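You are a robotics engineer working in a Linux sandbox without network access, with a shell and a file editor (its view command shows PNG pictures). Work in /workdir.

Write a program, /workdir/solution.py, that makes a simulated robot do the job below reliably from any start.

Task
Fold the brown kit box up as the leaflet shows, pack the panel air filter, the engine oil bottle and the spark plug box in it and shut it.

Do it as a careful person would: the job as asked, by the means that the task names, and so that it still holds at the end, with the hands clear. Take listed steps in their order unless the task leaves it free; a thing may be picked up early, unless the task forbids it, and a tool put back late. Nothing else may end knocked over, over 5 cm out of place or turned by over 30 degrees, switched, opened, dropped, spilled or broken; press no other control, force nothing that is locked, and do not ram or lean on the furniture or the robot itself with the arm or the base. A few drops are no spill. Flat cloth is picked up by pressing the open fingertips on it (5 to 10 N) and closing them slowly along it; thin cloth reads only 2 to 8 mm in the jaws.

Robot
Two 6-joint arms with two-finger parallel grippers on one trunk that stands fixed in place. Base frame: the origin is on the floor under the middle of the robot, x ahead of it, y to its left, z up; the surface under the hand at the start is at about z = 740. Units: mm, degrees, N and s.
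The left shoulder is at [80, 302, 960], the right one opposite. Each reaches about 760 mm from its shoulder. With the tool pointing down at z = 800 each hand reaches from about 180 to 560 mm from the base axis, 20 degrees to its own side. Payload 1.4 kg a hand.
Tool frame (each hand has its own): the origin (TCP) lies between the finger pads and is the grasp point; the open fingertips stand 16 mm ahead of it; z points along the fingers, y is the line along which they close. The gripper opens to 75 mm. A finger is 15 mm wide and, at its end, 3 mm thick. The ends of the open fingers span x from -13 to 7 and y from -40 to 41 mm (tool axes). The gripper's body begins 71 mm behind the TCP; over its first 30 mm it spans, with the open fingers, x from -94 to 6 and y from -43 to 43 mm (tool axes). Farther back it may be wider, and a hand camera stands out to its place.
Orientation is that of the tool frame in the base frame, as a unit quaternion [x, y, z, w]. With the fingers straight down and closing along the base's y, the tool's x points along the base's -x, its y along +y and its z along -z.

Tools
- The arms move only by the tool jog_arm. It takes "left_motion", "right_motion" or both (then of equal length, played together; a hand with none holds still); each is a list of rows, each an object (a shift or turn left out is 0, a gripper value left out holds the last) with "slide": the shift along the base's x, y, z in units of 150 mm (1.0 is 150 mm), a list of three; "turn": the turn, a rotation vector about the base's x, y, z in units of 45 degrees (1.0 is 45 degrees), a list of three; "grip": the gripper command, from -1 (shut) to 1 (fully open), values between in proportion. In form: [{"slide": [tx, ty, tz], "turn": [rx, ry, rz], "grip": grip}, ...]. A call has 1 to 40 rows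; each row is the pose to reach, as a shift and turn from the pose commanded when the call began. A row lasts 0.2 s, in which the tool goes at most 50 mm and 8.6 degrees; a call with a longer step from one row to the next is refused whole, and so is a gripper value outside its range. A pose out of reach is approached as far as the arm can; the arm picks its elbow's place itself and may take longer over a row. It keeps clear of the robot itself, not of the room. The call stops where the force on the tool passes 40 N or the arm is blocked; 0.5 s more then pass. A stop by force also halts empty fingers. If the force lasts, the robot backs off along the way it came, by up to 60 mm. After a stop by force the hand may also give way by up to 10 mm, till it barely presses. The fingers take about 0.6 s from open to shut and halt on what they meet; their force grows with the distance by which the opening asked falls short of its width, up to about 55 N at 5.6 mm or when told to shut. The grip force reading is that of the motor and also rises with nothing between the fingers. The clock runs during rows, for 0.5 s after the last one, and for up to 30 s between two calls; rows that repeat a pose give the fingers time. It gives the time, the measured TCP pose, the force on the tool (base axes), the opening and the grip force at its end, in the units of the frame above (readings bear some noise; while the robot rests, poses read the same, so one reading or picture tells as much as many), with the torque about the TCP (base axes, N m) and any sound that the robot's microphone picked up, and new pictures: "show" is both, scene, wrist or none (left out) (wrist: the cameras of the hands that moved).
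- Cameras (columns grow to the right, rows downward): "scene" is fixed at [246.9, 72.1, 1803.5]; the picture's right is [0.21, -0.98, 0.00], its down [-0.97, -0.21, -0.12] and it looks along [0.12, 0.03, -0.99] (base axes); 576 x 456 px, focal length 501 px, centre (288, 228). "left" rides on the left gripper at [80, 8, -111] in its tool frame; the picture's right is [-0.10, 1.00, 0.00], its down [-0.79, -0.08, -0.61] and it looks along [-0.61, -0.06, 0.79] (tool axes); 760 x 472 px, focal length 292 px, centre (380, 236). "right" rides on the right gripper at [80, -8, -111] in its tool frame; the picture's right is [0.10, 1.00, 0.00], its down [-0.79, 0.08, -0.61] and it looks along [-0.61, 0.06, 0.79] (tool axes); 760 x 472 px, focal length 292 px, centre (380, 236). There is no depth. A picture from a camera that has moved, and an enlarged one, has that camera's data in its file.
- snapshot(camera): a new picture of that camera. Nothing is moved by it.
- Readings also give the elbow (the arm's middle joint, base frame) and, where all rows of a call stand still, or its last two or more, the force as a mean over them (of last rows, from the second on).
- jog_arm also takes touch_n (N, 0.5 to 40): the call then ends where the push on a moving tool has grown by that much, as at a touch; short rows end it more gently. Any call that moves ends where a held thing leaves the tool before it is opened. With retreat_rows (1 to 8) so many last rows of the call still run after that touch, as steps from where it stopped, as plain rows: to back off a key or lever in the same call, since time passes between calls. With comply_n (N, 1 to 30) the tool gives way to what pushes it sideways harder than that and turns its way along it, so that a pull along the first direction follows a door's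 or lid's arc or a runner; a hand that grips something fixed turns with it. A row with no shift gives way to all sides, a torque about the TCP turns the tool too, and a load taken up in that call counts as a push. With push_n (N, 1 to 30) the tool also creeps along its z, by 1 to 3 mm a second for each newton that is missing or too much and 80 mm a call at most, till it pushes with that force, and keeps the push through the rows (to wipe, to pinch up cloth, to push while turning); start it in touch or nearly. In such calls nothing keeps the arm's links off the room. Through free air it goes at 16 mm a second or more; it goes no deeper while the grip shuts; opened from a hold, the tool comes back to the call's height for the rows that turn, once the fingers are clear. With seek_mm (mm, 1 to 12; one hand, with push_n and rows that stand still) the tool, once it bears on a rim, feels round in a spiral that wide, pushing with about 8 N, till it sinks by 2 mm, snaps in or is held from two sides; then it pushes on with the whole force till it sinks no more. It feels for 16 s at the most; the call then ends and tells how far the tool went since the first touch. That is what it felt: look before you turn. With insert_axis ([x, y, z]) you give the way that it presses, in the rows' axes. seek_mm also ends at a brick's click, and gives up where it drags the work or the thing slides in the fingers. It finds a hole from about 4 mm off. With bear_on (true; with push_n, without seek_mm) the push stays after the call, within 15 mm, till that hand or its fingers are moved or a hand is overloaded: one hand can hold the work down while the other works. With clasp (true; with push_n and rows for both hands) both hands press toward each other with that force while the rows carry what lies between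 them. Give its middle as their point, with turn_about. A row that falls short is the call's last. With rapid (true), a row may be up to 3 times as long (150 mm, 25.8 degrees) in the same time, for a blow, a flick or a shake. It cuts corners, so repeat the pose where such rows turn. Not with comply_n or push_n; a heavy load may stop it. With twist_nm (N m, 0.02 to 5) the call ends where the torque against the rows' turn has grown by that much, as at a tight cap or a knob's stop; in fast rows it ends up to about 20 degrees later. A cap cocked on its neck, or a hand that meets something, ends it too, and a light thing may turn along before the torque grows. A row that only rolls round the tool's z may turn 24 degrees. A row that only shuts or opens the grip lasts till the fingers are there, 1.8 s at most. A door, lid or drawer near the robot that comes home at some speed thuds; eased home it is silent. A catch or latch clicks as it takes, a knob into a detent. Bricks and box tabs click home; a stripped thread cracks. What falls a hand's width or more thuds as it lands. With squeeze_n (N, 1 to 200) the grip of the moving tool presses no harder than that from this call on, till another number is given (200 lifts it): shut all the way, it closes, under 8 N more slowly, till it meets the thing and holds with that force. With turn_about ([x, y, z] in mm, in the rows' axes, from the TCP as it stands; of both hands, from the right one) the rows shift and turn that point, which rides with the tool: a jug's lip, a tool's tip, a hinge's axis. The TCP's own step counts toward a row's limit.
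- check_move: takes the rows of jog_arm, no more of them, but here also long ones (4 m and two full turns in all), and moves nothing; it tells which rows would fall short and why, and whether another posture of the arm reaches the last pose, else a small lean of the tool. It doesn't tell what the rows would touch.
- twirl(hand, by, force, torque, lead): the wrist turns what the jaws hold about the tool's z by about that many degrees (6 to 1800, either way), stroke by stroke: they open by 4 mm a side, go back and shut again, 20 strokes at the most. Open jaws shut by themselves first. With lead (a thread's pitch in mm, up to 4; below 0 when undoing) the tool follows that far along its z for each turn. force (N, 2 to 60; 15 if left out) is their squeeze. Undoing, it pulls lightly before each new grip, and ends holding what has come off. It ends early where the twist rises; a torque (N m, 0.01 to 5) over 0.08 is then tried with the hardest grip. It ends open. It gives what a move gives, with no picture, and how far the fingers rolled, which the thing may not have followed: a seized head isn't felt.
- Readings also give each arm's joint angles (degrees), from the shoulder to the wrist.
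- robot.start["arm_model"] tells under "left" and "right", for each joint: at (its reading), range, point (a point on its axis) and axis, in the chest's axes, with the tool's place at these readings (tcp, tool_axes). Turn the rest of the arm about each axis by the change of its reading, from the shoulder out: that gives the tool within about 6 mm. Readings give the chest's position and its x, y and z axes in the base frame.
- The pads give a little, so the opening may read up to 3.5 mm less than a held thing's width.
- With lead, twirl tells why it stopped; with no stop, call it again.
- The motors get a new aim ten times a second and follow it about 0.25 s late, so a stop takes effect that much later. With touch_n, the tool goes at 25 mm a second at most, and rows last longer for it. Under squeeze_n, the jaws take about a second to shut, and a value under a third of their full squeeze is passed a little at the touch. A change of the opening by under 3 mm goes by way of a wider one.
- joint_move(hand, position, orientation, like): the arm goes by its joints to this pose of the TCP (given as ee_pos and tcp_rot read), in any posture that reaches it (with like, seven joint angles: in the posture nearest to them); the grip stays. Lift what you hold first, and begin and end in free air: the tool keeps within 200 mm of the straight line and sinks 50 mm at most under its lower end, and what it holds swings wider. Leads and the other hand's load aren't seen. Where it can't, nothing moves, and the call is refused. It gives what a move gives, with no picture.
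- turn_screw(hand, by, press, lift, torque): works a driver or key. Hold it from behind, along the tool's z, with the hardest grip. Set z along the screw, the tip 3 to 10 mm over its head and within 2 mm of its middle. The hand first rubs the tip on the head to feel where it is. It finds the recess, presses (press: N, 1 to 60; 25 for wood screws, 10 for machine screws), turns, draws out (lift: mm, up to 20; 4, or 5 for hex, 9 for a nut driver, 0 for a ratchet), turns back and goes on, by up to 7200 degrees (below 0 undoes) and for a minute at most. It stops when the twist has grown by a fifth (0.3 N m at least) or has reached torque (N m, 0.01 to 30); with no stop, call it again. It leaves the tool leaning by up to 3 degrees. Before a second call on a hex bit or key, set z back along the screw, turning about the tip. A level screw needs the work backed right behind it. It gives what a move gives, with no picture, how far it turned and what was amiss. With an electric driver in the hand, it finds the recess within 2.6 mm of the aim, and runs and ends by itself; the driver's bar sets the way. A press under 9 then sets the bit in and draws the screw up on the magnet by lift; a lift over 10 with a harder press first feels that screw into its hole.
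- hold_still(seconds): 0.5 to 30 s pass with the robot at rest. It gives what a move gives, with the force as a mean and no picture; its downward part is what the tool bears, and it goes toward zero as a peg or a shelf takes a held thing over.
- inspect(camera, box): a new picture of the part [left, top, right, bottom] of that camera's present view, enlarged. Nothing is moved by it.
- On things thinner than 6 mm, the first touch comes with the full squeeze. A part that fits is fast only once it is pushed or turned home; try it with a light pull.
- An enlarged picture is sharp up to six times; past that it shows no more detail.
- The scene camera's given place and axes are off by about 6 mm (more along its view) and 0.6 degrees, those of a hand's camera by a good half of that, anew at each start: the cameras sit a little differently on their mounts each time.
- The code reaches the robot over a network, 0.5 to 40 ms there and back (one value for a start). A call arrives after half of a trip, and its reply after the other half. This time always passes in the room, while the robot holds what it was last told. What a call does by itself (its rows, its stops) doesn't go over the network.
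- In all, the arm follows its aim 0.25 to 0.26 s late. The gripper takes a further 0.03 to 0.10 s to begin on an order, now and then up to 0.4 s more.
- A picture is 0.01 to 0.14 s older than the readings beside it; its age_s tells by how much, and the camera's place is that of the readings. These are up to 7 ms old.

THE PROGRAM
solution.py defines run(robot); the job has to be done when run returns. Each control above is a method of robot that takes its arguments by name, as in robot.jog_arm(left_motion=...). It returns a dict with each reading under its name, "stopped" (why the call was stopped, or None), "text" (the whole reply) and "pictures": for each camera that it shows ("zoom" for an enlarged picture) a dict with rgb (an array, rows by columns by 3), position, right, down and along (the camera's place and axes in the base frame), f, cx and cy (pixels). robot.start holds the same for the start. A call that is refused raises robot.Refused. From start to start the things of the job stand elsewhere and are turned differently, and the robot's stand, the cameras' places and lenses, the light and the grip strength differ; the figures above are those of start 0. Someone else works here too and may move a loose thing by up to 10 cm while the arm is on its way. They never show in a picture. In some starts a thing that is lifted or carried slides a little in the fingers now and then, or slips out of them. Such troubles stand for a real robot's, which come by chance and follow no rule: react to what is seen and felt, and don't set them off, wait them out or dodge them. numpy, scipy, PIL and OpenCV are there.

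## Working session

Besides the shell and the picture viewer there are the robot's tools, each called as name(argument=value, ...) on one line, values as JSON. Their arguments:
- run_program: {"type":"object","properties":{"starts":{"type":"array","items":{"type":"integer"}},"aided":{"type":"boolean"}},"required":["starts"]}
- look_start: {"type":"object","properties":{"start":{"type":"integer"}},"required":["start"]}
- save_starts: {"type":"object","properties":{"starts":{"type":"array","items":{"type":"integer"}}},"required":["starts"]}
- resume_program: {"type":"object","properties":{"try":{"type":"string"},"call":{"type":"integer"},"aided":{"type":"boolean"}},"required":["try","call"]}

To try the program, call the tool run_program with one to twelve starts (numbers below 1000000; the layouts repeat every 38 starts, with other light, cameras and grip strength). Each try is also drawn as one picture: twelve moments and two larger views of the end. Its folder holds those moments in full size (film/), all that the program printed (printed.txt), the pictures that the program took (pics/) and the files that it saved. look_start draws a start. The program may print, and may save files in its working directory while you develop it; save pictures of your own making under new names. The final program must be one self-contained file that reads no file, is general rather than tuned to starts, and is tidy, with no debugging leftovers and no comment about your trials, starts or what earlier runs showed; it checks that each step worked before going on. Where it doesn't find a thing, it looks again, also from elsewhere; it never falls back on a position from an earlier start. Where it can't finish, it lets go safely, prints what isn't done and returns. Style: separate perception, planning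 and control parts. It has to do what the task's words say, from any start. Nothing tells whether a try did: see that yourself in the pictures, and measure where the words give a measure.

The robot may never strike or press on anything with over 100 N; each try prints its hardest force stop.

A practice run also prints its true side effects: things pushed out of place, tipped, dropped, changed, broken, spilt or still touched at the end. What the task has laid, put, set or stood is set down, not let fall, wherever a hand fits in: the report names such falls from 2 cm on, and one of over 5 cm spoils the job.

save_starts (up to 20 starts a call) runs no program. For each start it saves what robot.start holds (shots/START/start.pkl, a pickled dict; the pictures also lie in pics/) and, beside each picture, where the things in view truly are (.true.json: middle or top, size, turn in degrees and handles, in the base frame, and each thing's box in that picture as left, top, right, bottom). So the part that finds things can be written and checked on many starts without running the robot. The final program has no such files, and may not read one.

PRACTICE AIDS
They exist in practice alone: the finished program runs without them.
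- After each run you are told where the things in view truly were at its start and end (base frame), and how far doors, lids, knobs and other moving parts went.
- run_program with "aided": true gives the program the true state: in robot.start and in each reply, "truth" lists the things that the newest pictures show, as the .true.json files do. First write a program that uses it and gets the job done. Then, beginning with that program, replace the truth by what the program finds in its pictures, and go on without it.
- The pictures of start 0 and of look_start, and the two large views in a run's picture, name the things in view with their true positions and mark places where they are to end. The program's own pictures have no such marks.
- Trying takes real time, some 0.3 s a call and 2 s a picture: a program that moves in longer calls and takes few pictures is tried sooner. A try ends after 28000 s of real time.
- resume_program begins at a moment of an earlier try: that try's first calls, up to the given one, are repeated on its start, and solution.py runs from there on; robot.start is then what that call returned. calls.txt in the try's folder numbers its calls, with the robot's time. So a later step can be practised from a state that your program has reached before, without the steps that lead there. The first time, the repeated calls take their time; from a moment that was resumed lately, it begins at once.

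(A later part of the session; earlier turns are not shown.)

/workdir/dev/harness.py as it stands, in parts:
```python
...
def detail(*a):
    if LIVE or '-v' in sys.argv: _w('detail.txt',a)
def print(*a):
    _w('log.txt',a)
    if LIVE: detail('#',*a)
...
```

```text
truly, parts that move: brown kit box tuck flap turns from 90 (shut) to 0 (open) degrees: -0 at the start, -1.3 to 106.1 on the way, 83.8 at the end; brown kit box left lid wing turns from 90 (shut) to 0 (open) degrees: 0 at the start, -1.6 to 91.9 on the way, 88.8 at the end; brown kit box right lid wing turns from 90 (shut) to 0 (open) degrees: 0 at the start, -0.2 to 92.3 on the way, 88.9 at the end; brown kit box lid turns from 90 (shut) to 0 (open) degrees: -0 at the start, -26.3 to 95.2 on the way, 95.1 at the end; brown kit box right back ear turns from 90 (shut) to 0 (open) degrees: 0 at the start, -7 to 171.8 on the way, 89.5 at the end; brown kit box left back ear turns from 90 (shut) to 0 (open) degrees: 0 at the start, -4.9 to 169.9 on the way, 89.5 at the end; brown kit box back wall turns from 90 (shut) to 0 (open) degrees: -0 at the start, -0 to 138.8 on the way, 87.1 at the end; brown kit box right inner wall turns from 90 (shut) to 0 (open) degrees: 0 at the start, 0 to 110.3 on the way, 87.9 at the end

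start 5: the program ran to its end; ended at 689 s after 513 calls; force stops 2, the hardest at 46 N; side effects: none; picture: runs/090_start5/film.png
truly, at the start (base frame, mm): brown kit box middle [447.0, 116.0, 741.0], turned -91.0 degrees; panel air filter middle [707.0, 382.0, 750.0], turned 102.0 degrees; brown kit box inside top [451.0, 116.0, 743.0], turned -91.0 degrees; engine oil bottle middle [606.0, -219.0, 752.0], turned -38.0 degrees; spark plug box middle [587.0, 332.0, 752.0], turned -159.0 degrees; brown kit box right front ear middle [357.0, 2.0, 741.0], turned to -0.0 degrees (shut 90.0, open 0.0); brown kit box right inner wall middle [442.0, -70.0, 741.0], turned to 0.0 degrees (shut 90.0, open 0.0); brown kit box right wall top middle [443.0, -38.0, 741.0], turned to 0.0 degrees (shut 90.0, open 0.0); brown kit box right outer wall middle [444.0, -6.0, 741.0], turned to -0.0 degrees (shut 90.0, open 0.0); brown kit box front wall middle [359.0, 118.0, 741.0], turned to -0.0 degrees (shut 90.0, open 0.0); brown kit box right back ear middle [531.0, -2.0, 741.0], turned to 0.0 degrees (shut 90.0, open 0.0); brown kit box left front ear middle [363.0, 234.0, 741.0], turned to -0.0 degrees (shut 90.0, open 0.0); brown kit box back wall middle [535.0, 114.0, 741.0], turned to -0.0 degrees (shut 90.0, open 0.0); brown kit box left inner wall middle [451.0, 303.0, 741.0], turned to 0.0 degrees (shut 90.0, open 0.0); brown kit box left outer wall middle [449.0, 239.0, 741.0], turned to -0.0 degrees (shut 90.0, open 0.0); brown kit box right lid wing middle [620.0, 9.0, 741.0], turned to 0.0 degrees (shut 90.0, open 0.0)
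truly, at the end (base frame, mm): brown kit box middle [430.0, -6.0, 741.0], turned -86.0 degrees; panel air filter middle [429.0, 41.0, 753.0], turned 1.0 degrees; brown kit box inside top [434.0, -6.0, 743.0], turned -86.0 degrees; engine oil bottle middle [437.0, -56.0, 755.0], turned 7.0 degrees; spark plug box middle [430.0, -8.0, 755.0], turned -175.0 degrees; brown kit box right front ear middle [402.0, -99.0, 771.0], turned to 89.5 degrees (shut 90.0, open 0.0); brown kit box right wall top middle [437.0, -96.0, 799.0], turned to 92.5 degrees (shut 90.0, open 0.0); brown kit box left wall top middle [423.0, 84.0, 799.0], turned to 92.2 degrees (shut 90.0, open 0.0); brown kit box left front ear middle [388.0, 81.0, 771.0], turned to 89.5 degrees (shut 90.0, open 0.0); brown kit box right outer wall middle [437.0, -100.0, 771.0], turned to 89.5 degrees (shut 90.0, open 0.0); brown kit box left outer wall middle [423.0, 87.0, 771.0], turned to 89.5 degrees (shut 90.0, open 0.0); brown kit box right inner wall middle [437.0, -93.0, 771.0], turned to 86.8 degrees (shut 90.0, open 0.0); brown kit box right lid wing middle [439.0, -88.0, 776.0], turned to 88.9 degrees (shut 90.0, open 0.0); brown kit box left inner wall middle [423.0, 80.0, 771.0], turned to 87.1 degrees (shut 90.0, open 0.0); brown kit box left lid wing middle [426.0, 76.0, 776.0], turned to 88.9 degrees (shut 90.0, open 0.0); brown kit box right back ear middle [470.0, -94.0, 770.0], turned to 89.5 degrees (shut 90.0, open 0.0)
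truly, parts that move: brown kit box right front ear turns from 90 (shut) to 0 (open) degrees: -0 at the start, -18.5 to 172 on the way, 89.5 at the end; brown kit box right inner wall turns from 90 (shut) to 0 (open) degrees: 0 at the start, 0 to 111.2 on the way, 86.8 at the end; brown kit box right wall top turns from 90 (shut) to 0 (open) degrees: 0 at the start, 0 to 93.7 on the way, 92.5 at the end; brown kit box right outer wall turns from 90 (shut) to 0 (open) degrees: -0 at the start, -0.2 to 90.7 on the way, 89.5 at the end; brown kit box front wall turns from 90 (shut) to 0 (open) degrees: -0 at the start, -0 to 142.9 on the way, 85.1 at the end; brown kit box right back ear turns from 90 (shut) to 0 (open) degrees: 0 at the start, -7.3 to 169.2 on the way, 89.5 at the end; brown kit box left front ear turns from 90 (shut) to 0 (open) degrees: -0 at the start, -18.5 to 172 on the way, 89.5 at the end; brown kit box back wall turns from 90 (shut) to 0 (open) degrees: -0 at the start, -0 to 139.2 on the way, 88.5 at the end

start 7: the program ran to its end; ended at 737 s after 520 calls; force stops 3, the hardest at 43 N; side effects: none; picture: runs/090_start7/film.png
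truly, at the start (base frame, mm): brown kit box middle [501.0, -46.0, 741.0], turned 132.0 degrees; panel air filter middle [500.0, 211.0, 750.0], turned -121.0 degrees; brown kit box inside top [498.0, -49.0, 743.0], turned 132.0 degrees; engine oil bottle middle [520.0, -410.0, 752.0], turned 129.0 degrees; spark plug box middle [371.0, 252.0, 752.0], turned -92.0 degrees; brown kit box right lid wing middle [302.0, -88.0, 741.0], turned to 0.0 degrees (shut 90.0, open 0.0); brown kit box lid middle [372.0, -163.0, 741.0], turned to -0.0 degrees (shut 90.0, open 0.0); brown kit box right inner wall middle [376.0, 92.0, 741.0], turned to 0.0 degrees (shut 90.0, open 0.0); brown kit box tuck flap middle [311.0, -219.0, 741.0], turned to -0.0 degrees (shut 90.0, open 0.0); brown kit box right wall top middle [397.0, 69.0, 741.0], turned to 0.0 degrees (shut 90.0, open 0.0); brown kit box right back ear middle [359.0, -18.0, 741.0], turned to 0.0 degrees (shut 90.0, open 0.0); brown kit box back wall middle [436.0, -105.0, 741.0], turned to -0.0 degrees (shut 90.0, open 0.0); brown kit box right outer wall middle [419.0, 45.0, 741.0], turned to -0.0 degrees (shut 90.0, open 0.0); brown kit box right front ear middle [487.0, 98.0, 741.0], turned to -0.0 degrees (shut 90.0, open 0.0); brown kit box left lid wing middle [441.0, -241.0, 741.0], turned to 0.0 degrees (shut 90.0, open 0.0); brown kit box left back ear middle [515.0, -190.0, 741.0], turned to 0.0 degrees (shut 90.0, open 0.0)
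truly, at the end (base frame, mm): brown kit box middle [435.0, -6.0, 741.0], turned -88.0 degrees; panel air filter middle [586.0, 267.0, 750.0], turned 177.0 degrees; brown kit box inside top [439.0, -6.0, 743.0], turned -88.0 degrees; engine oil bottle middle [503.0, -523.0, 752.0], turned 167.0 degrees; spark plug box middle [414.0, 456.0, 752.0], turned -168.0 degrees; brown kit box right inner wall middle [443.0, -193.0, 743.0], turned to 0.3 degrees (shut 90.0, open 0.0); brown kit box left wall top middle [429.0, 124.0, 791.0], turned to 26.5 degrees (shut 90.0, open 0.0); brown kit box left inner wall middle [430.0, 99.0, 807.0], turned to 73.2 degrees (shut 90.0, open 0.0); brown kit box right wall top middle [441.0, -161.0, 742.0], turned to 0.5 degrees (shut 90.0, open 0.0); brown kit box right front ear middle [402.0, -94.0, 772.0], turned to 99.0 degrees (shut 90.0, open 0.0); brown kit box left front ear middle [394.0, 77.0, 772.0], turned to 101.7 degrees (shut 90.0, open 0.0); brown kit box left outer wall middle [430.0, 105.0, 764.0], turned to 51.7 degrees (shut 90.0, open 0.0); brown kit box right outer wall middle [440.0, -129.0, 742.0], turned to 0.6 degrees (shut 90.0, open 0.0); brown kit box right lid wing middle [527.0, -106.0, 854.0], turned to 0.1 degrees (shut 90.0, open 0.0); brown kit box left lid wing middle [519.0, 101.0, 854.0], turned to -1.4 degrees (shut 90.0, open 0.0); brown kit box right back ear middle [478.0, -91.0, 774.0], turned to 96.7 degrees (shut 90.0, open 0.0)
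truly, parts that move: brown kit box right lid wing turns from 90 (shut) to 0 (open) degrees: 0 at the start, 0 to 0.2 on the way, 0.1 at the end; brown kit box lid turns from 90 (shut) to 0 (open) degrees: -0 at the start, -26.6 to 53.2 on the way, -3.6 at the end; brown kit box right inner wall turns from 90 (shut) to 0 (open) degrees: 0 at the start, 0 to 0.4 on the way, 0.3 at the end; brown kit box tuck flap turns from 90 (shut) to 0 (open) degrees: -0 at the start, -1.2 to 6.4 on the way, -0.8 at the end; brown kit box right wall top turns from 90 (shut) to 0 (open) degrees: 0 at the start, 0 to 0.6 on the way, 0.5 at the end; brown kit box right back ear turns from 90 (shut) to 0 (open) degrees: 0 at the start, -7 to 172 on the way, 96.7 at the end; brown kit box back wall turns from 90 (shut) to 0 (open) degrees: -0 at the start, -0 to 139.1 on the way, 77.4 at the end; brown kit box right outer wall turns from 90 (shut) to 0 (open) degrees: -0 at the start, -0 to 2.2 on the way, 0.6 at the end

start 8: the program ran to its end; ended at 667 s after 495 calls; force stops 1, the hardest at 40 N; side effects: none; picture: runs/090_start8/film.png
truly, at the start (base frame, mm): brown kit box middle [441.0, -35.0, 741.0], turned -117.0 degrees; panel air filter middle [589.0, 245.0, 750.0], turned 175.0 degrees; brown kit box inside top [445.0, -37.0, 743.0], turned -117.0 degrees; engine oil bottle middle [386.0, -354.0, 752.0], turned 75.0 degrees; spark plug box middle [448.0, 241.0, 752.0], turned -133.0 degrees; brown kit box right front ear middle [312.0, -100.0, 741.0], turned to -0.0 degrees (shut 90.0, open 0.0); brown kit box right outer wall middle [386.0, -145.0, 741.0], turned to -0.0 degrees (shut 90.0, open 0.0); brown kit box right wall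 top middle [371.0, -173.0, 741.0], turned to 0.0 degrees (shut 90.0, open 0.0); brown kit box right inner wall middle [357.0, -202.0, 741.0], turned to 0.0 degrees (shut 90.0, open 0.0); brown kit box front wall middle [363.0, 4.0, 741.0], turned to 0.0 degrees (shut 90.0, open 0.0); brown kit box right back ear middle [466.0, -178.0, 741.0], turned to 0.0 degrees (shut 90.0, open 0.0); brown kit box back wall middle [520.0, -75.0, 741.0], turned to -0.0 degrees (shut 90.0, open 0.0); brown kit box left front ear middle [417.0, 107.0, 741.0], turned to -0.0 degrees (shut 90.0, open 0.0); brown kit box right lid wing middle [551.0, -207.0, 741.0], turned to 0.0 degrees (shut 90.0, open 0.0); brown kit box left outer wall middle [497.0, 74.0, 741.0], turned to -0.0 degrees (shut 90.0, open 0.0); brown kit box lid middle [597.0, -114.0, 741.0], turned to -0.0 degrees (shut 90.0, open 0.0)
truly, at the end (base frame, mm): spark plug box middle [437.0, 0.0, 755.0], turned -179.0 degrees; brown kit box left wall top middle [434.0, 90.0, 800.0], turned to 88.2 degrees (shut 90.0, open 0.0); brown kit box right front ear middle [402.0, -91.0, 772.0], turned to 89.5 degrees (shut 90.0, open 0.0); brown kit box right wall top middle [438.0, -91.0, 799.0], turned to 92.8 degrees (shut 90.0, open 0.0); brown kit box left outer wall middle [434.0, 93.0, 771.0], turned to 89.5 degrees (shut 90.0, open 0.0); brown kit box left inner wall middle [434.0, 86.0, 771.0], turned to 91.1 degrees (shut 90.0, open 0.0); brown kit box left lid wing middle [437.0, 82.0, 776.0], turned to 88.9 degrees (shut 90.0, open 0.0); brown kit box right outer wall middle [438.0, -94.0, 771.0], turned to 89.5 degrees (shut 90.0, open 0.0); brown kit box right inner wall middle [438.0, -87.0, 771.0], turned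 to 86.5 degrees (shut 90.0, open 0.0); brown kit box right lid wing middle [441.0, -83.0, 776.0], turned to 88.9 degrees (shut 90.0, open 0.0)
truly, parts that move: brown kit box right front ear turns from 90 (shut) to 0 (open) degrees: -0 at the start, -11.6 to 172 on the way, 89.5 at the end; brown kit box right outer wall turns from 90 (shut) to 0 (open) degrees: -0 at the start, -0 to 90.7 on the way, 89.5 at the end; brown kit box right wall top turns from 90 (shut) to 0 (open) degrees: 0 at the start, 0 to 93.8 on the way, 92.8 at the end; brown kit box right inner wall turns from 90 (shut) to 0 (open) degrees: 0 at the start, 0 to 111.4 on the way, 86.5 at the end; brown kit box front wall turns from 90 (shut) to 0 (open) degrees: 0 at the start, 0 to 140.3 on the way, 84.7 at the end; brown kit box right back ear turns from 90 (shut) to 0 (open) degrees: 0 at the start, -6 to 170.9 on the way, 89.5 at the end; brown kit box back wall turns from 90 (shut) to 0 (open) degrees: -0 at the start, -0 to 138.4 on the way, 88.4 at the end; brown kit box left front ear turns from 90 (shut) to 0 (open) degrees: -0 at the start, -11.6 to 172 on the way, 89.5 at the end

start 10: the program ran to its end; ended at 688 s after 513 calls; force stops 1, the hardest at 40 N; side effects: none; picture: runs/090_start10/film.png
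truly, at the start (base frame, mm): brown kit box middle [417.0, 90.0, 741.0], turned -85.0 degrees; panel air filter middle [695.0, 277.0, 750.0], turned -67.0 degrees; brown kit box inside top [421.0, 91.0, 743.0], turned -85.0 degrees; engine oil bottle middle [597.0, -287.0, 752.0], turned -4.0 degrees; spark plug box middle [433.0, 381.0, 752.0], turned 5.0 degrees; brown kit box right front ear middle [342.0, -33.0, 741.0], turned to -0.0 degrees (shut 90.0, open 0.0); brown kit box front wall middle [330.0, 82.0, 741.0], turned to 0.0 degrees (shut 90.0, open 0.0); brown kit box right outer wall middle [429.0, -31.0, 741.0], turned to -0.0 degrees (shut 90.0, open 0.0); brown kit box right wall top middle [432.0, -64.0, 741.0], turned to 0.0 degrees (shut 90.0, open 0.0); brown kit box right inner wall middle [435.0, -95.0, 741.0], turned to 0.0 degrees (shut 90.0, open 0.0); brown kit box left front ear middle [320.0, 198.0, 741.0], turned to -0.0 degrees (shut 90.0, open 0.0); brown kit box left outer wall middle [406.0, 212.0, 741.0], turned to -0.0 degrees (shut 90.0, open 0.0); brown kit box left wall top middle [403.0, 245.0, 741.0], turned to 0.0 degrees (shut 90.0, open 0.0); brown kit box left inner wall middle [400.0, 276.0, 741.0], turned to 0.0 degrees (shut 90.0, open 0.0); brown kit box right back ear middle [514.0, -17.0, 741.0], turned to 0.0 degrees (shut 90.0, open 0.0); brown kit box back wall middle [505.0, 99.0, 741.0], turned to -0.0 degrees (shut 90.0, open 0.0)
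truly, at the end (base frame, mm): brown kit box middle [427.0, -6.0, 741.0], turned -85.0 degrees; spark plug box middle [429.0, -7.0, 755.0], turned 5.0 degrees; brown kit box right front ear middle [399.0, -99.0, 771.0], turned to 89.5 degrees (shut 90.0, open 0.0); brown kit box left wall top middle [419.0, 84.0, 799.0], turned to 93.0 degrees (shut 90.0, open 0.0); brown kit box right wall top middle [434.0, -96.0, 799.0], turned to 92.5 degrees (shut 90.0, open 0.0); brown kit box left outer wall middle [419.0, 87.0, 771.0], turned to 89.5 degrees (shut 90.0, open 0.0); brown kit box right outer wall middle [435.0, -99.0, 771.0], turned to 89.5 degrees (shut 90.0, open 0.0); brown kit box left inner wall middle [420.0, 80.0, 771.0], turned to 86.3 degrees (shut 90.0, open 0.0); brown kit box right lid wing middle [439.0, -87.0, 776.0], turned to 88.9 degrees (shut 90.0, open 0.0); brown kit box front wall middle [366.0, -11.0, 770.0], turned to 85.2 degrees (shut 90.0, open 0.0); brown kit box tuck flap middle [373.0, -10.0, 769.0], turned to 83.1 degrees (shut 90.0, open 0.0)
truly, parts that move: brown kit box right front ear turns from 90 (shut) to 0 (open) degrees: -0 at the start, -14.9 to 172 on the way, 89.5 at the end; brown kit box front wall turns from 90 (shut) to 0 (open) degrees: 0 at the start, 0 to 141.9 on the way, 85.2 at the end; brown kit box right outer wall turns from 90 (shut) to 0 (open) degrees: -0 at the start, -0 to 90.7 on the way, 89.5 at the end; brown kit box right wall top turns from 90 (shut) to 0 (open) degrees: 0 at the start, 0 to 95.2 on the way, 92.5 at the end; brown kit box right inner wall turns from 90 (shut) to 0 (open) degrees: 0 at the start, 0 to 111.1 on the way, 86.8 at the end; brown kit box left front ear turns from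 90 (shut) to 0 (open) degrees: -0 at the start, -14.9 to 172 on the way, 89.5 at the end; brown kit box left outer wall turns from 90 (shut) to 0 (open) degrees: -0 at the start, -0 to 90.7 on the way, 89.5 at the end; brown kit box left wall top turns from 90 (shut) to 0 (open) degrees: 0 at the start, 0 to 97.7 on the way, 93 at the end

start 11: the program ran to its end; ended at 651 s after 483 calls; force stops 1, the hardest at 44 N; side effects: none; picture: runs/090_start11/film.png
truly, at the start (base frame, mm): brown kit box middle [412.0, -45.0, 741.0], turned -153.0 degrees; panel air filter middle [569.0, 317.0, 750.0], turned 44.0 degrees; brown kit box inside top [414.0, -49.0, 743.0], turned -153.0 degrees; engine oil bottle middle [465.0, -371.0, 752.0], turned 47.0 degrees; spark plug box middle [305.0, 175.0, 752.0], turned 24.0 degrees; brown kit box right back ear middle [348.0, -175.0, 741.0], turned to 0.0 degrees (shut 90.0, open 0.0); brown kit box right outer wall middle [303.0, -101.0, 741.0], turned to -0.0 degrees (shut 90.0, open 0.0); brown kit box right lid wing middle [400.0, -248.0, 741.0], turned to 0.0 degrees (shut 90.0, open 0.0); brown kit box back wall middle [452.0, -124.0, 741.0], turned to -0.0 degrees (shut 90.0, open 0.0); brown kit box front wall middle [372.0, 33.0, 741.0], turned to 0.0 degrees (shut 90.0, open 0.0); brown kit box right wall top middle [274.0, -115.0, 741.0], turned to 0.0 degrees (shut 90.0, open 0.0); brown kit box right inner wall middle [246.0, -130.0, 741.0], turned to 0.0 degrees (shut 90.0, open 0.0); brown kit box lid middle [491.0, -200.0, 741.0], turned to -0.0 degrees (shut 90.0, open 0.0); brown kit box right front ear middle [269.0, -20.0, 741.0], turned to -0.0 degrees (shut 90.0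, open 0.0); brown kit box left front ear middle [476.0, 85.0, 741.0], turned to -0.0 degrees (shut 90.0, open 0.0); brown kit box tuck flap middle [529.0, -274.0, 741.0], turned to -0.0 degrees (shut 90.0, open 0.0)
truly, at the end (base frame, mm): brown kit box middle [427.0, 0.0, 741.0], turned -85.0 degrees; spark plug box middle [429.0, -1.0, 755.0], turned 5.0 degrees; brown kit box left wall top middle [420.0, 90.0, 800.0], turned to 84.1 degrees (shut 90.0, open 0.0); brown kit box right front ear middle [399.0, -93.0, 772.0], turned to 89.5 degrees (shut 90.0, open 0.0); brown kit box right wall top middle [435.0, -90.0, 799.0], turned to 92.3 degrees (shut 90.0, open 0.0); brown kit box left outer wall middle [420.0, 93.0, 771.0], turned to 89.5 degrees (shut 90.0, open 0.0); brown kit box left inner wall middle [420.0, 86.0, 772.0], turned to 95.1 degrees (shut 90.0, open 0.0); brown kit box right outer wall middle [435.0, -93.0, 771.0], turned to 89.5 degrees (shut 90.0, open 0.0); brown kit box right inner wall middle [434.0, -86.0, 771.0], turned to 87.0 degrees (shut 90.0, open 0.0); brown kit box right lid wing middle [438.0, -82.0, 776.0], turned to 88.9 degrees (shut 90.0, open 0.0); brown kit box front wall middle [366.0, -5.0, 770.0], turned to 84.6 degrees (shut 90.0, open 0.0)
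truly, parts that move: brown kit box right back ear turns from 90 (shut) to 0 (open) degrees: 0 at the start, -5.3 to 172 on the way, 89.5 at the end; brown kit box right outer wall turns from 90 (shut) to 0 (open) degrees: -0 at the start, -0 to 90.8 on the way, 89.5 at the end; brown kit box right lid wing turns from 90 (shut) to 0 (open) degrees: 0 at the start, -0.7 to 94.5 on the way, 88.9 at the end; brown kit box back wall turns from 90 (shut) to 0 (open) degrees: -0 at the start, -0 to 137.7 on the way, 87 at the end; brown kit box front wall turns from 90 (shut) to 0 (open) degrees: 0 at the start, 0 to 140.2 on the way, 84.6 at the end; brown kit box right wall top turns from 90 (shut) to 0 (open) degrees: 0 at the start, 0 to 93.5 on the way, 92.3 at the end; brown kit box right inner wall turns from 90 (shut) to 0 (open) degrees: 0 at the start, 0 to 110.4 on the way, 87 at the end; brown kit box lid turns from 90 (shut) to 0 (open) degrees: -0 at the start, -26.8 to 95.3 on the way, 95.3 at the end

start 25: the program ran to its end; ended at 715 s after 533 calls; force stops 1, the hardest at 40 N; side effects: none; picture: runs/090_start25/film.png
truly, at the start (base frame, mm): brown kit box middle [418.0, -51.0, 741.0], turned -137.0 degrees; panel air filter middle [671.0, 37.0, 750.0], turned 94.0 degrees; brown kit box inside top [421.0, -54.0, 743.0], turned -137.0 degrees; engine oil bottle middle [327.0, -282.0, 752.0], turned -142.0 degrees; spark plug box middle [518.0, 201.0, 752.0], turned -127.0 degrees; brown kit box front wall middle [358.0, 13.0, 741.0], turned to 0.0 degrees (shut 90.0, open 0.0); brown kit box left front ear middle [442.0, 92.0, 741.0], turned to -0.0 degrees (shut 90.0, open 0.0); brown kit box right front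 ear middle [274.0, -68.0, 741.0], turned to -0.0 degrees (shut 90.0, open 0.0); brown kit box right inner wall middle [283.0, -179.0, 741.0], turned to 0.0 degrees (shut 90.0, open 0.0); brown kit box left outer wall middle [507.0, 33.0, 741.0], turned to -0.0 degrees (shut 90.0, open 0.0); brown kit box right wall top middle [306.0, -158.0, 741.0], turned to 0.0 degrees (shut 90.0, open 0.0); brown kit box right outer wall middle [329.0, -135.0, 741.0], turned to -0.0 degrees (shut 90.0, open 0.0); brown kit box left wall top middle [530.0, 56.0, 741.0], turned to 0.0 degrees (shut 90.0, open 0.0); brown kit box right back ear middle [393.0, -194.0, 741.0], turned to 0.0 degrees (shut 90.0, open 0.0); brown kit box left inner wall middle [553.0, 77.0, 741.0], turned to 0.0 degrees (shut 90.0, open 0.0); brown kit box back wall middle [479.0, -115.0, 741.0], turned to -0.0 degrees (shut 90.0, open 0.0)
truly, at the end (base frame, mm): brown kit box middle [427.0, 5.0, 741.0], turned -86.0 degrees; panel air filter middle [425.0, 54.0, 753.0], turned -178.0 degrees; brown kit box inside top [431.0, 5.0, 743.0], turned -86.0 degrees; engine oil bottle middle [433.0, -43.0, 755.0], turned -175.0 degrees; spark plug box middle [429.0, 5.0, 755.0], turned -176.0 degrees; brown kit box left wall top middle [421.0, 95.0, 800.0], turned to 82.6 degrees (shut 90.0, open 0.0); brown kit box left front ear middle [385.0, 93.0, 772.0], turned to 89.5 degrees (shut 90.0, open 0.0); brown kit box right front ear middle [398.0, -87.0, 772.0], turned to 89.5 degrees (shut 90.0, open 0.0); brown kit box right wall top middle [433.0, -85.0, 799.0], turned to 92.1 degrees (shut 90.0, open 0.0); brown kit box left outer wall middle [421.0, 98.0, 771.0], turned to 89.5 degrees (shut 90.0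, open 0.0); brown kit box left inner wall middle [421.0, 91.0, 772.0], turned to 96.7 degrees (shut 90.0, open 0.0); brown kit box left lid wing middle [426.0, 88.0, 776.0], turned to 88.9 degrees (shut 90.0, open 0.0); brown kit box right outer wall middle [433.0, -88.0, 771.0], turned to 89.5 degrees (shut 90.0, open 0.0); brown kit box right inner wall middle [433.0, -81.0, 771.0], turned to 87.2 degrees (shut 90.0, open 0.0); brown kit box right lid wing middle [437.0, -77.0, 776.0], turned to 88.9 degrees (shut 90.0, open 0.0); brown kit box right back ear middle [467.0, -82.0, 770.0], turned to 89.5 degrees (shut 90.0, open 0.0)
truly, parts that move: brown kit box front wall turns from 90 (shut) to 0 (open) degrees: 0 at the start, 0 to 139.8 on the way, 84.6 at the end; brown kit box left front ear turns from 90 (shut) to 0 (open) degrees: -0 at the start, -10.5 to 172 on the way, 89.5 at the end; brown kit box right front ear turns from 90 (shut) to 0 (open) degrees: -0 at the start, -10.5 to 172 on the way, 89.5 at the end; brown kit box right inner wall turns from 90 (shut) to 0 (open) degrees: 0 at the start, 0 to 111 on the way, 87.2 at the end; brown kit box left outer wall turns from 90 (shut) to 0 (open) degrees: -0 at the start, -0 to 90.7 on the way, 89.5 at the end; brown kit box right wall top turns from 90 (shut) to 0 (open) degrees: 0 at the start, 0 to 94.5 on the way, 92.1 at the end; brown kit box right outer wall turns from 90 (shut) to 0 (open) degrees: -0 at the start, -0 to 90.8 on the way, 89.5 at the end; brown kit box left wall top turns from 90 (shut) to 0 (open) degrees: 0 at the start, 0 to 87.6 on the way, 82.6 at the end

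start 37: the program ran to its end; ended at 705 s after 525 calls; force stops 3, the hardest at 46 N; side effects: none; picture: runs/090_start37/film.png
truly, at the start (base frame, mm): brown kit box middle [426.0, -120.0, 741.0], turned -72.0 degrees; panel air filter middle [604.0, 187.0, 750.0], turned 66.0 degrees; brown kit box inside top [429.0, -119.0, 743.0], turned -72.0 degrees; engine oil bottle middle [424.0, -390.0, 752.0], turned 33.0 degrees; spark plug box middle [412.0, 183.0, 752.0], turned -122.0 degrees; brown kit box front wall middle [342.0, -148.0, 741.0], turned to 0.0 degrees (shut 90.0, open 0.0); brown kit box right front ear middle [380.0, -257.0, 741.0], turned to -0.0 degrees (shut 90.0, open 0.0); brown kit box right outer wall middle [464.0, -236.0, 741.0], turned to -0.0 degrees (shut 90.0, open 0.0); brown kit box right wall top middle [475.0, -267.0, 741.0], turned to 0.0 degrees (shut 90.0, open 0.0); brown kit box left front ear middle [307.0, -37.0, 741.0], turned to -0.0 degrees (shut 90.0, open 0.0); brown kit box right inner wall middle [485.0, -297.0, 741.0], turned to 0.0 degrees (shut 90.0, open 0.0); brown kit box back wall middle [509.0, -92.0, 741.0], turned to -0.0 degrees (shut 90.0, open 0.0); brown kit box left outer wall middle [387.0, -4.0, 741.0], turned to -0.0 degrees (shut 90.0, open 0.0); brown kit box right back ear middle [545.0, -203.0, 741.0], turned to 0.0 degrees (shut 90.0, open 0.0); brown kit box left wall top middle [377.0, 27.0, 741.0], turned to 0.0 degrees (shut 90.0, open 0.0); brown kit box left back ear middle [471.0, 17.0, 741.0], turned to 0.0 degrees (shut 90.0, open 0.0)
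truly, at the end (base frame, mm): spark plug box middle [427.0, 0.0, 755.0], turned 177.0 degrees; brown kit box right wall top middle [422.0, -89.0, 799.0], turned to 92.4 degrees (shut 90.0, open 0.0); brown kit box right front ear middle [387.0, -87.0, 771.0], turned to 89.5 degrees (shut 90.0, open 0.0); brown kit box left front ear middle [393.0, 93.0, 771.0], turned to 89.5 degrees (shut 90.0, open 0.0); brown kit box left wall top middle [428.0, 92.0, 800.0], turned to 88.4 degrees (shut 90.0, open 0.0); brown kit box right outer wall middle [422.0, -92.0, 771.0], turned to 89.5 degrees (shut 90.0, open 0.0); brown kit box right lid wing middle [425.0, -81.0, 776.0], turned to 88.9 degrees (shut 90.0, open 0.0); brown kit box left inner wall middle [428.0, 88.0, 771.0], turned to 90.9 degrees (shut 90.0, open 0.0)
truly, parts that move: brown kit box front wall turns from 90 (shut) to 0 (open) degrees: 0 at the start, 0 to 139.6 on the way, 85.6 at the end; brown kit box right front ear turns from 90 (shut) to 0 (open) degrees: -0 at the start, -10.2 to 172 on the way, 89.5 at the end; brown kit box right outer wall turns from 90 (shut) to 0 (open) degrees: -0 at the start, -0 to 90.6 on the way, 89.5 at the end; brown kit box right wall top turns from 90 (shut) to 0 (open) degrees: 0 at the start, 0 to 95.7 on the way, 92.4 at the end; brown kit box left front ear turns from 90 (shut) to 0 (open) degrees: -0 at the start, -10.2 to 172 on the way, 89.5 at the end; brown kit box right inner wall turns from 90 (shut) to 0 (open) degrees: 0 at the start, 0 to 110.7 on the way, 86.9 at the end; brown kit box back wall turns from 90 (shut) to 0 (open) degrees: -0 at the start, -0 to 137 on the way, 88.5 at the end; brown kit box left outer wall turns from 90 (shut)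 to 0 (open) degrees: -0 at the start, -0 to 90.7 on the way, 89.5 at the end
```

```bash
cd /workdir; sed -i "s/            l=re.sub(r'Trying to/            l=re.sub(r'NOTE \\\\d+ heard click, click','cc',l).replace('The box is folded, packed and shut.','DONE');l=re.sub(r'Trying to/; s/ or 'click' in l else/ or 'cc'==l or 'change' in l else/" lg; ./lg 090 'tuck the' | sed 's/ [LR][oti]=[-0-9]*//g'
```

```text
== 090_start1 61:park-plug 78:park-oil 95:park-air 112:slide 136:slide 165:slide 191:pry-front 212:pry-front 233:pry-lid 254:back 282:front 300:carry 312:ears-l 331:ears-r 350:roll-l [change 0.02] [cc] 390:roll-r [change 0.05] [cc] 422:pack-air [the panel air filter has moved] 435:pack-air [stopped in row 9 (left hand): the held thing left the tool] 453:pack-air 473:pack-oil [stopped in row 2 (right hand): the held thing left the tool] 490:pack-oil 525:pack-plug 550:wings {err (0.0,-3.4,-0.0) Lw=-11 q0.87} 579:tuck {(410.1,2.1,-83.8) F=85 B=86 lid=96 tuck=82 Lw=89 Rw=89 | err (0.0,-1.8,-0.1) Lw=-22 q0.81} 604:None [DONE] [end call 604 clock 771 real 1394]
== 090_start10 61:park-plug 78:slide 103:park-oil 120:slide 149:slide 175:pry-front 196:pry-lid 218:back 246:front 264:carry 276:ears-l 295:ears-r 314:roll-l [change 0.04] [cc] 354:roll-r [change 0.05] [cc] 386:pack-air 398:pack-air {err (0.8,-2.3,-0.4) Rw=-3 q0.94} 418:pack-oil 438:pack-plug 458:wings {err (0.8,-1.0,-0.3) Lw=16 q0.89} 487:tuck {(420.0,-6.8,-85.0) F=85 B=86 lid=96 tuck=83 Lw=89 Rw=89 | err (-1.1,-0.7,-0.0) Lw=16 q0.84} 512:None [DONE] [end call 512 clock 684 real 1263]
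== 090_start11 67:park-plug [the spark plug box isn't under the hand] [NOTE 74 left hand out of reach row 4 (row 4: joint 4 at its end (1 is at the shoulder); short by 4.0 mm and 0.0 degrees)] 81:park-plug 98:park-oil 115:slide 141:pry-front 162:pry-lid 183:back 211:front 229:carry 241:ears-l 260:ears-r 279:roll-l [change 0.07] [cc] 319:roll-r [change 0.06] [cc] 351:pack-air 371:pack-oil 391:pack-plug [stopped in row 2 (left hand): the held thing left the tool] 408:pack-plug 428:wings {err (0.9,-3.4,-0.1) Lw=16 q0.86} 457:tuck {(415.6,-1.1,-85.7) F=85 B=87 lid=95 tuck=84 Lw=89 Rw=89 | err (0.3,-1.5,-0.0) Lw=13 q0.83} 482:None [DONE] [end call 482 clock 647 real 1159]
== 090_start2 66:park-oil 83:park-plug 105:park-air 127:slide [stopped in row 4 (right hand): the force on the tool passed its limit at 40 N] 160:slide 184:slide 212:slide 237:pry-front 258:pry-lid 280:back 308:front 326:carry 338:ears-l 357:ears-r 376:roll-l [change 0.1] [cc] [NOTE 405 left hand out of reach row 1 (row 1: the arm can't take that pose from this posture; short by 0.0 mm and 3.0 degr] 416:roll-r [change 0.07] [cc] 448:pack-air 473:pack-oil 498:pack-plug 518:wings 547:tuck {(427.0,0.6,-87.9) F=85 B=88 lid=94 tuck=85 Lw=89 Rw=89 | err (-0.7,0.1,0.1) Lw=9 q0.80} 572:None [DONE] [end call 572 clock 754 real 1343]
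== 090_start25 61:park-oil 78:park-plug 95:park-air 107:park-air 122:park-air 139:slide 165:slide 192:pry-front 214:pry-lid 235:back 263:front 281:carry 293:ears-l 312:ears-r 331:roll-l [change 0.03] [cc] [NOTE 360 left hand out of reach row 1 (row 1: the arm can't take that pose from this posture; short by 0.0 mm and 3.0 degr] 371:roll-r [change 0.04] [cc] 403:pack-air 423:pack-oil 453:pack-plug 478:wings {err (-1.0,-3.5,0.6) tuck=10 Rw=5 q0.81} 507:tuck {(414.8,5.4,-85.8) F=85 B=87 lid=95 tuck=84 Lw=89 Rw=89 | err (0.2,-1.9,0.1) Rw=10 q0.80} 532:None [DONE] [end call 532 clock 711 real 1252]
== 090_start37 63:park-plug 80:park-oil 102:park-air 120:park-air 142:slide 168:pry-front 190:pry-lid 211:back 239:front 257:carry 269:ears-l 288:ears-r 307:roll-l [change 0.1] [cc] 353:roll-r [change 0.05] [cc] 385:pack-air 415:pack-oil 450:pack-plug 470:wings 499:tuck {(429.1,2.0,-92.0) F=86 B=88 lid=94 tuck=85 Lw=89 Rw=89 | err (0.8,-0.0,-0.1) q0.82} 524:None [DONE] [end call 524 clock 701 real 1271]
== 090_start4 61:park-oil 78:slide 100:slide 126:pry-front 147:pry-lid 169:back 197:front 215:carry 227:ears-l 246:ears-r 265:roll-l [change 0.03] [cc] 305:roll-r [change 0.06] [cc] 337:pack-air 357:pack-oil [the fingers missed the engine oil bottle] 373:pack-oil 393:pack-plug 410:pack-plug 430:wings 459:tuck {(427.6,-2.9,-93.9) F=84 B=87 lid=95 tuck=84 Lw=89 Rw=89 | err (-0.6,-3.0,-0.2) Lw=10 q0.82} 484:None [DONE] [end call 484 clock 660 real 1183]
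== 090_start5 61:park-plug 78:park-oil 95:slide 118:slide 144:pry-front 165:pry-lid 187:back 215:front 233:carry 245:ears-l 264:ears-r 283:roll-l [change 0.03] [cc] {err (0.1,-3.9,0.3) q0.97} 323:roll-r [change 0.05] [cc] 361:pack-air 373:pack-air 393:pack-oil 428:pack-plug 458:wings 487:tuck {(422.9,-5.4,-85.9) F=85 B=88 lid=94 tuck=85 Lw=89 Rw=89 | err (-0.6,-1.2,0.2) q0.81} 512:None [DONE] [end call 512 clock 685 real 1256]
== 090_start7 61:park-plug 78:park-air 95:park-oil 112:slide 138:pry-front 159:pry-lid 180:back 208:front 226:carry 238:ears-l 257:ears-r 276:roll-l [change 0.18] 329:roll-l [the side wall doesn't give way] 354:roll-l [NOTE 361 left hand out of reach row 11 (row 11: joint 4 at its end (1 is at the shoulder); short by 5.0 mm and 1.0 degrees] [NOTE 362 left hand out of reach row 1 (row 1: joint 4 at its end (1 is at the shoulder); short by 10.0 mm and 1.0 degrees)] [left hand out of reach] 377:carry 389:roll-l [same] 414:roll-l 454:roll-l [same] 479:roll-l 519:roll-l [Not done: could not roll the left side wall over.] [end call 519 clock 730 real 1308]
== 090_start8 63:park-oil 80:park-plug [the fingers missed the spark plug box] 96:park-plug 113:slide 142:slide 168:pry-front 190:pry-lid 212:back 240:front 258:carry 270:ears-l 289:ears-r 308:roll-l [change 0.07] [cc] 348:roll-r [change 0.06] [cc] 380:pack-air 400:pack-oil 420:pack-plug 440:wings 469:tuck {(421.3,3.4,-88.2) F=85 B=88 lid=94 tuck=85 Lw=89 Rw=89 | err (-0.5,-2.0,-0.1) Rw=4 q0.83} 494:None [DONE] [end call 494 clock 662 real 1218]
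```

```bash
cd /workdir; ./dt 090_start7 275 346 | grep -v "rest\|withdraw" | cut -c1-190; echo ...;  ./dt 090_start7 414 432 | grep -v "rest\|withdraw" | cut -c1-190
```

```text
277 clamp_back_ear SW r[29 84 104]F[3 -3 1]o0.0 
278 clamp_back_ear r[35 84 30]F[3 -2 0]o10.1 
279 clamp_back_ear r[35 85 30]F[-1 1 -2]o2.6 RBe=96 x=434 y=8
280 clamp_back_ear r[25 85 17]F[-2 2 0]o2.6 B=87 RFe=100 x=437
281 clamp_back_ear r[25 86 17]F[-1 1 0]o1.9 
282 fsw r[24 86 17]F[0 -1 -8]o1.9 B=82
283 right_front_wall SW l[-66 92 104]F[1 -1 -1]o0.0 r[24 86 17]F[1 1 -7]o1.9 yaw=-92
284 right_front_wall l[-61 42 32]F[3 -2 -4]o7.2 r[24 86 17]F[1 0 -8]o1.9 F=81 x=435
285 right_front_wall l[-57 40 33]F[1 0 -4]o2.4 r[24 86 17]F[1 0 -8]o1.9 F=90 y=6 yaw=-90
286 right_front_wall l[-58 40 32]F[-1 0 -2]o39.6 r[24 86 17]F[1 0 -8]o1.9 F=83
287 right_front_wall l[-59 93 103]F[0 1 1]o39.6 r[24 86 17]F[0 0 -8]o1.9 
288 get_under_side_wall SW l[-1 249 60]F[-1 -1 -2]o39.6 r[24 86 17]F[2 -1 -8]o1.9 
290 get_under_side_wall l[1 240 10]F[0 0 -1]o0.0 r[23 90 30]F[-2 2 0]o1.9 RBe=90 B=78 Ro=2 x=442 y=10 z=756 yaw=-97 tilt=5
291 get_under_side_wall l[1 200 11]F[1 1 -1]o0.0 r[24 91 30]F[-3 1 1]o1.9 Lo=2
292 get_under_side_wall l[1 200 11]F[1 0 0]o0.0 r[24 85 18]F[4 -3 -9]o2.2 RBe=92 B=83 Lo=11 Lt=6 Li=5 x=444 z=742 tilt=1
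# change 0.18
294 roll_side_wall l[-1 85 103]F[-3 0 2]o0.0 r[24 84 18]F[0 -2 -6]o1.9 RBe=106 Lo=86 x=422 y=-5 yaw=-81
295 roll_side_wall l[-2 73 90]F[0 -2 -4]o18.0 r[25 85 18]F[-1 1 -6]o2.2 LBe=104 Lo=92 LFe=106 Lt=16 Li=13
296 roll_side_wall l[-2 74 68]F[2 0 -4]o51.8 r[25 86 18]F[-1 2 -6]o2.2 LBe=106 Lt=51 x=419 y=-9 yaw=-79
297 roll_side_wall l[0 73 50]F[3 -1 -4]o55.7 r[25 88 17]F[-2 1 -6]o2.2 LBe=100 LFe=102 Lt=74 Li=33
298 roll_side_wall l[6 69 44]F[3 -1 -5]o48.0 r[25 88 17]F[-1 2 -7]o2.2 LBe=96 Lo=89 LFe=96 Lt=71 Li=47
299 roll_side_wall l[7 74 30]F[1 0 -4]o28.8 r[24 86 18]F[2 -1 -5]o2.2 LBe=91 LFe=91 Lt=79 Li=73
 STOP 300 stopped in row 2 (left hand): the held thing left the tool
300 roll_side_wall l[11 81 33]F[-1 1 0]o15.8 r[26 86 20]F[-1 0 0]o1.9 LBe=89 LFe=89 Lt=67 Li=102 x=422 y=-3 yaw=-81
301 seat_tabs l[13 86 33]F[-3 1 0]o9.1 r[25 83 19]F[3 1 -2]o1.9 RBe=103 Lt=70 Li=110 y=2 yaw=-83
302 seat_tabs l[11 91 37]F[-10 5 7]o9.1 r[23 79 19]F[6 3 -5]o2.2 x=420 y=8 z=745
303 seat_tabs l[10 91 37]F[-5 3 5]o9.6 r[23 79 19]F[5 2 -4]o2.2 Lt=68 Li=112
304 seat_tabs l[11 90 22]F[0 -2 -15]o9.6 r[23 81 19]F[4 1 -4]o2.2 y=5 z=742
305 seat_tabs l[-3 85 11]F[0 0 -6]o19.7 r[23 82 19]F[2 1 -2]o2.2 Lt=64 Li=108 x=417 y=1 yaw=-80
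306 seat_tabs l[-1 86 32]F[0 0 3]o19.7 r[25 81 19]F[2 1 -1]o2.2 Lt=61 Li=105 x=419 y=3 z=744
307 seat_tabs l[5 92 35]F[-3 1 2]o9.1 r[24 78 19]F[4 1 -4]o2.2 Lt=66 Li=114 x=423 y=10 yaw=-84
308 seat_tabs l[6 92 35]F[-5 3 6]o8.9 r[24 78 19]F[5 2 -3]o2.2 RBe=101
309 seat_tabs l[5 92 35]F[-6 3 4]o9.1 r[24 78 19]F[4 2 -3]o2.2 
310 seat_tabs l[9 90 23]F[7 -3 -22]o8.9 r[24 82 19]F[2 0 -2]o1.9 x=425 y=6 z=741
311 seat_tabs l[-4 87 11]F[2 -1 -8]o19.9 r[24 82 19]F[1 0 -2]o1.9 Lt=64 Li=107
312 seat_tabs l[-2 88 31]F[-3 4 2]o19.9 r[25 82 19]F[1 0 -1]o2.2 Lt=60 Li=105 x=427 y=8 z=744 yaw=-86
313 seat_tabs l[0 91 32]F[-3 2 0]o8.6 r[25 81 19]F[2 0 -2]o2.2 RBe=99 Lt=64 Li=116 x=429
314 seat_tabs l[1 91 33]F[-5 2 0]o8.4 r[25 81 19]F[3 1 -4]o2.2 y=10
315 seat_tabs l[1 91 33]F[-3 1 1]o8.6 r[25 81 19]F[2 0 -3]o2.2 
 STOP 316 stopped in row 8 (left hand): the force on the tool passed its limit at 40 N (the readings are from after the 
316 seat_tabs l[1 93 24]F[5 -2 -17]o8.4 r[24 82 19]F[2 0 -1]o1.9 z=742
317 seat_tabs l[-3 92 18]F[1 0 -6]o20.6 r[24 82 19]F[1 0 0]o1.9 Li=107
318 seat_tabs l[-1 89 32]F[0 -1 3]o19.9 r[24 81 19]F[0 0 0]o2.2 RFe=102 Lt=60 Li=104 z=744 yaw=-88
319 seat_tabs l[1 87 76]F[4 -2 0]o19.7 r[25 81 19]F[0 1 0]o1.9 Lo=51 Lt=41 Li=69 x=427 y=7 yaw=-85
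320 press_rim l[-29 119 130]F[-2 1 0]o0.0 r[24 82 19]F[0 0 -1]o1.9 Lt=38 z=742
321 leave l[-29 119 130]F[-2 2 0]o0.0 r[26 84 19]F[0 1 0]o1.9 x=431 yaw=-88
322 leave l[-29 119 130]F[-1 1 0]o0.0 r[25 86 18]F[-1 1 0]o36.0 B=78 LFe=100
323 leave l[-29 119 130]F[-1 1 0]o0.0 r[-1 83 96]F[-3 3 1]o36.0 
# 329 444s roll the left side wall over
330 clamp_back_ear SW r[29 85 104]F[3 -2 -1]o0.0 
331 clamp_back_ear r[35 87 29]F[3 -2 0]o10.1 B=73
332 clamp_back_ear r[35 85 29]F[1 -1 0]o2.6 RBe=97
333 clamp_back_ear r[28 85 18]F[-2 2 1]o2.9 B=92
334 clamp_back_ear r[27 85 18]F[-1 1 0]o1.9 
335 straddle_side_wall SW l[-38 166 72]F[0 0 -2]o0.0 r[27 85 18]F[0 0 1]o1.9 
336 straddle_side_wall l[-22 143 61]F[1 -1 -2]o48.0 r[27 85 19]F[1 -1 -6]o1.9 B=88
337 straddle_side_wall l[-1 77 46]F[2 -3 -2]o48.2 r[27 85 19]F[1 -1 -6]o1.9 Lo=82 LFe=107 Lt=42 Li=72
338 roll_side_wall l[2 72 45]F[4 -2 -8]o48.0 r[27 85 19]F[-2 1 -6]o1.9 LBe=102 Lo=91 F=90 LFe=124 Lt=38 Li=76
339 roll_side_wall l[6 74 38]F[11 -8 -30]o38.2 r[28 87 19]F[-1 -2 -5]o1.9 LBe=113 LFe=113 Lt=-2 Li=119 x=434 y=3
# Trying to roll the left side wall over: the side wall doesn't give way
...
415 clamp_back_ear SW r[30 84 104]F[3 -3 0]o0.0 
416 clamp_back_ear r[31 86 27]F[-2 2 1]o10.1 B=73
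417 clamp_back_ear r[32 85 27]F[-1 1 0]o2.6 RBe=97
418 clamp_back_ear r[24 84 15]F[-1 1 0]o2.9 B=92 RFe=102
419 clamp_back_ear r[24 84 15]F[-2 1 0]o2.2 
420 straddle_side_wall SW l[-39 169 68]F[-1 0 -2]o0.0 r[24 84 15]F[-2 0 -1]o2.2 
421 straddle_side_wall l[-23 146 58]F[0 -1 -2]o47.8 r[22 84 16]F[1 -1 -4]o1.9 B=87 RFe=100 x=432 y=-3
422 straddle_side_wall l[0 77 46]F[3 -2 -2]o48.0 r[22 84 16]F[-1 0 -5]o1.9 Lo=84 Lt=31 Li=81
423 roll_side_wall l[-1 77 40]F[1 -2 -2]o48.0 r[22 86 16]F[0 1 -5]o1.9 Lt=35 Li=94
424 roll_side_wall l[2 82 28]F[1 0 -2]o29.0 r[22 85 16]F[2 -1 -6]o1.9 Lo=90 LFe=90 Lt=46 Li=104
425 roll_side_wall l[1 87 27]F[-1 2 2]o18.5 r[22 85 16]F[2 0 -6]o1.9 LBe=90 Lt=51 Li=117 y=-6
426 seat_tabs l[1 87 27]F[-3 2 0]o7.9 r[22 86 16]F[2 -1 -7]o1.9 Lt=56 Li=123
427 seat_tabs l[0 91 30]F[-3 4 6]o8.2 r[22 83 16]F[2 0 -8]o1.9 x=430 y=-3
428 seat_tabs l[0 91 31]F[-1 1 6]o8.4 r[22 83 16]F[1 0 -7]o2.2 Lt=58 Li=121
429 seat_tabs l[0 92 16]F[6 -1 -17]o8.6 r[22 83 16]F[1 -1 -7]o1.9 Lt=60 Li=119
430 seat_tabs l[-5 90 9]F[2 0 -5]o19.7 r[22 84 16]F[2 0 -7]o1.9 Lt=54 Li=117
431 seat_tabs l[-1 88 31]F[-2 3 2]o19.9 r[22 84 16]F[0 1 -5]o1.9 B=90 Lt=49 Li=114 x=432 z=745 tilt=3
432 seat_tabs l[-1 92 31]F[0 0 0]o7.9 r[22 84 16]F[1 0 -6]o1.9 Lt=56 Li=123
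```

```bash
cd /workdir; cat > tmp/st.py <<'E'
import glob,re,sys
for d in sorted(sum((glob.glob(f'runs/{p}*') for p in sys.argv[1:]),[])):
    st={};o=d[5:];side=None;click=0;prev=None
    for l in open(d+'/detail.txt'):
        m=re.search(r'\ds roll the (\w)',l)
        if m: side=m[1].upper();o+='\n   '+side;n=0
        if 'click' in l: click=1
        if not l[0].isdigit(): continue
        st.update({k:int(v) for k,v in re.findall(r'(\w+)=(-?\d+)',l)})
        f=l.split()[1]
        if f=='roll_side_wall': o+=f" {st.get(side+'t')}/{st.get(side+'i')}"+(f"({st['yaw']+90})" if abs(st['yaw']+90)>3 else '')
        if f=='seat_tabs':
            n+=1
            if n==3: o+=f" | {st.get(side+'t')}/{st.get(side+'i')} F{st['F']} B{st['B']}"
        if click: o+=f' click{n}';click=0
    print(re.sub(r'\n   R.*\|',' R',o).replace('\n   ',' ',1))
E
python3 tmp/st.py 087 090
```

```text
087_start0 L 8/7 29/13 57/13 84/19 82/36 96/51 80/86 | 68/112 F85 B88 click4 R 71/109 F85 B88 click4
087_start12 L 9/8 31/14 60/12 82/22 76/41 90/58 69/101 | 69/110 F84 B84 click4 R 69/111 F84 B84 click4
087_start13 L 7/5(6) 24/13(6) 54/13(8) 83/22(8) 83/33(8) 92/53(8) 87/77(8) | 70/110 F84 B87 click4 R 70/110 F86 B87 click4
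087_start18 L 8/7 29/14 59/12 78/28 74/46 91/57 71/102 | 71/109 F84 B87 click4 R 69/111 F84 B87 click4
087_start25 L 8/7 29/14 60/12 79/26 75/45 91/57 83/82 | 71/109 F84 B88 click4 R 69/111 F86 B88 click4
087_start3 L 5/6 27/14 57/14(5) 82/21(5) 74/43(5) 98/49(5) 81/86(5) | 72/108 F85 B87 click4 R 69/111 F85 B87 click4
087_start6 L None/None(-26) None/None(-26) None/None(-26) None/None(-26) None/None(-26) None/None(-26)
   L 7/6 25/13(4) 53/13(4) 77/26(4) 75/42(4) 89/57(4) 70/109 | 70/111 F82 B87 click10 R 69/111 F84 B87 click4
087_start9 L 8/7 28/13 56/13 78/25 75/45 92/55 78/91 | 70/110 F84 B88 click4 R 69/111 F86 B88 click4
090_start1 L 7/6(7) 22/14(7) 55/14(7) 81/20(7) 71/42(7) 92/56(7) 84/82(7) | 69/109 F84 B86 click4 R 69/111 F84 B86 click4
090_start10 L 7/6 27/13 56/13 81/24 81/39 98/49 82/84 | 72/108 F84 B88 click4 R 69/111 F86 B88 click4
090_start11 L 7/6 27/13 56/13 77/29 75/45 88/59 83/83 | 70/110 F83 B87 click4 R 70/110 F85 B87 click4
090_start2 L 8/6 28/14 59/12 80/23 66/51 95/54 80/87 | 74/107 F86 B88 click4 R 70/110 F86 B88 click4
090_start25 L 7/6 27/14 56/14 75/29 70/50 88/63 69/113 | 69/110 F83 B87 click4 R 69/111 F85 B87 click4
090_start37 L 5/6(5) 22/13(7) 54/13(7) 76/30(7) 73/43(7) 90/61(7) 79/88(7) | 70/110 F83 B88 click10 R 69/111 F85 B88 click4
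090_start4 L 7/6 27/14 57/12 76/31 76/45 91/60 68/100 | 68/112 F83 B88 click4 R 70/110 F85 B88 click4
090_start5 L 8/6 28/13 58/13 82/23 82/36 97/54 81/85 | 70/110 F85 B87 click4 R 69/111 F85 B87 click10
090_start7 L 6/5(9) 16/13(9) 51/13(11) 74/33(11) 71/47(11) 79/73(11) 67/102(9) | 68/112 F83 B83
   L 38/76 -2/119
   L
   L 29/87 10/109
   L 35/94 46/104 51/117 | 58/121 F83 B87
   L 25/92 4/119
   L 30/95(5) 46/106(5) 52/118(5) | 57/122 F83 B85
   L
090_start8 L 8/7 28/14 59/14 78/24 67/53 88/60 84/81 | 70/111 F83 B87 click4 R 69/111 F85 B87 click4
```

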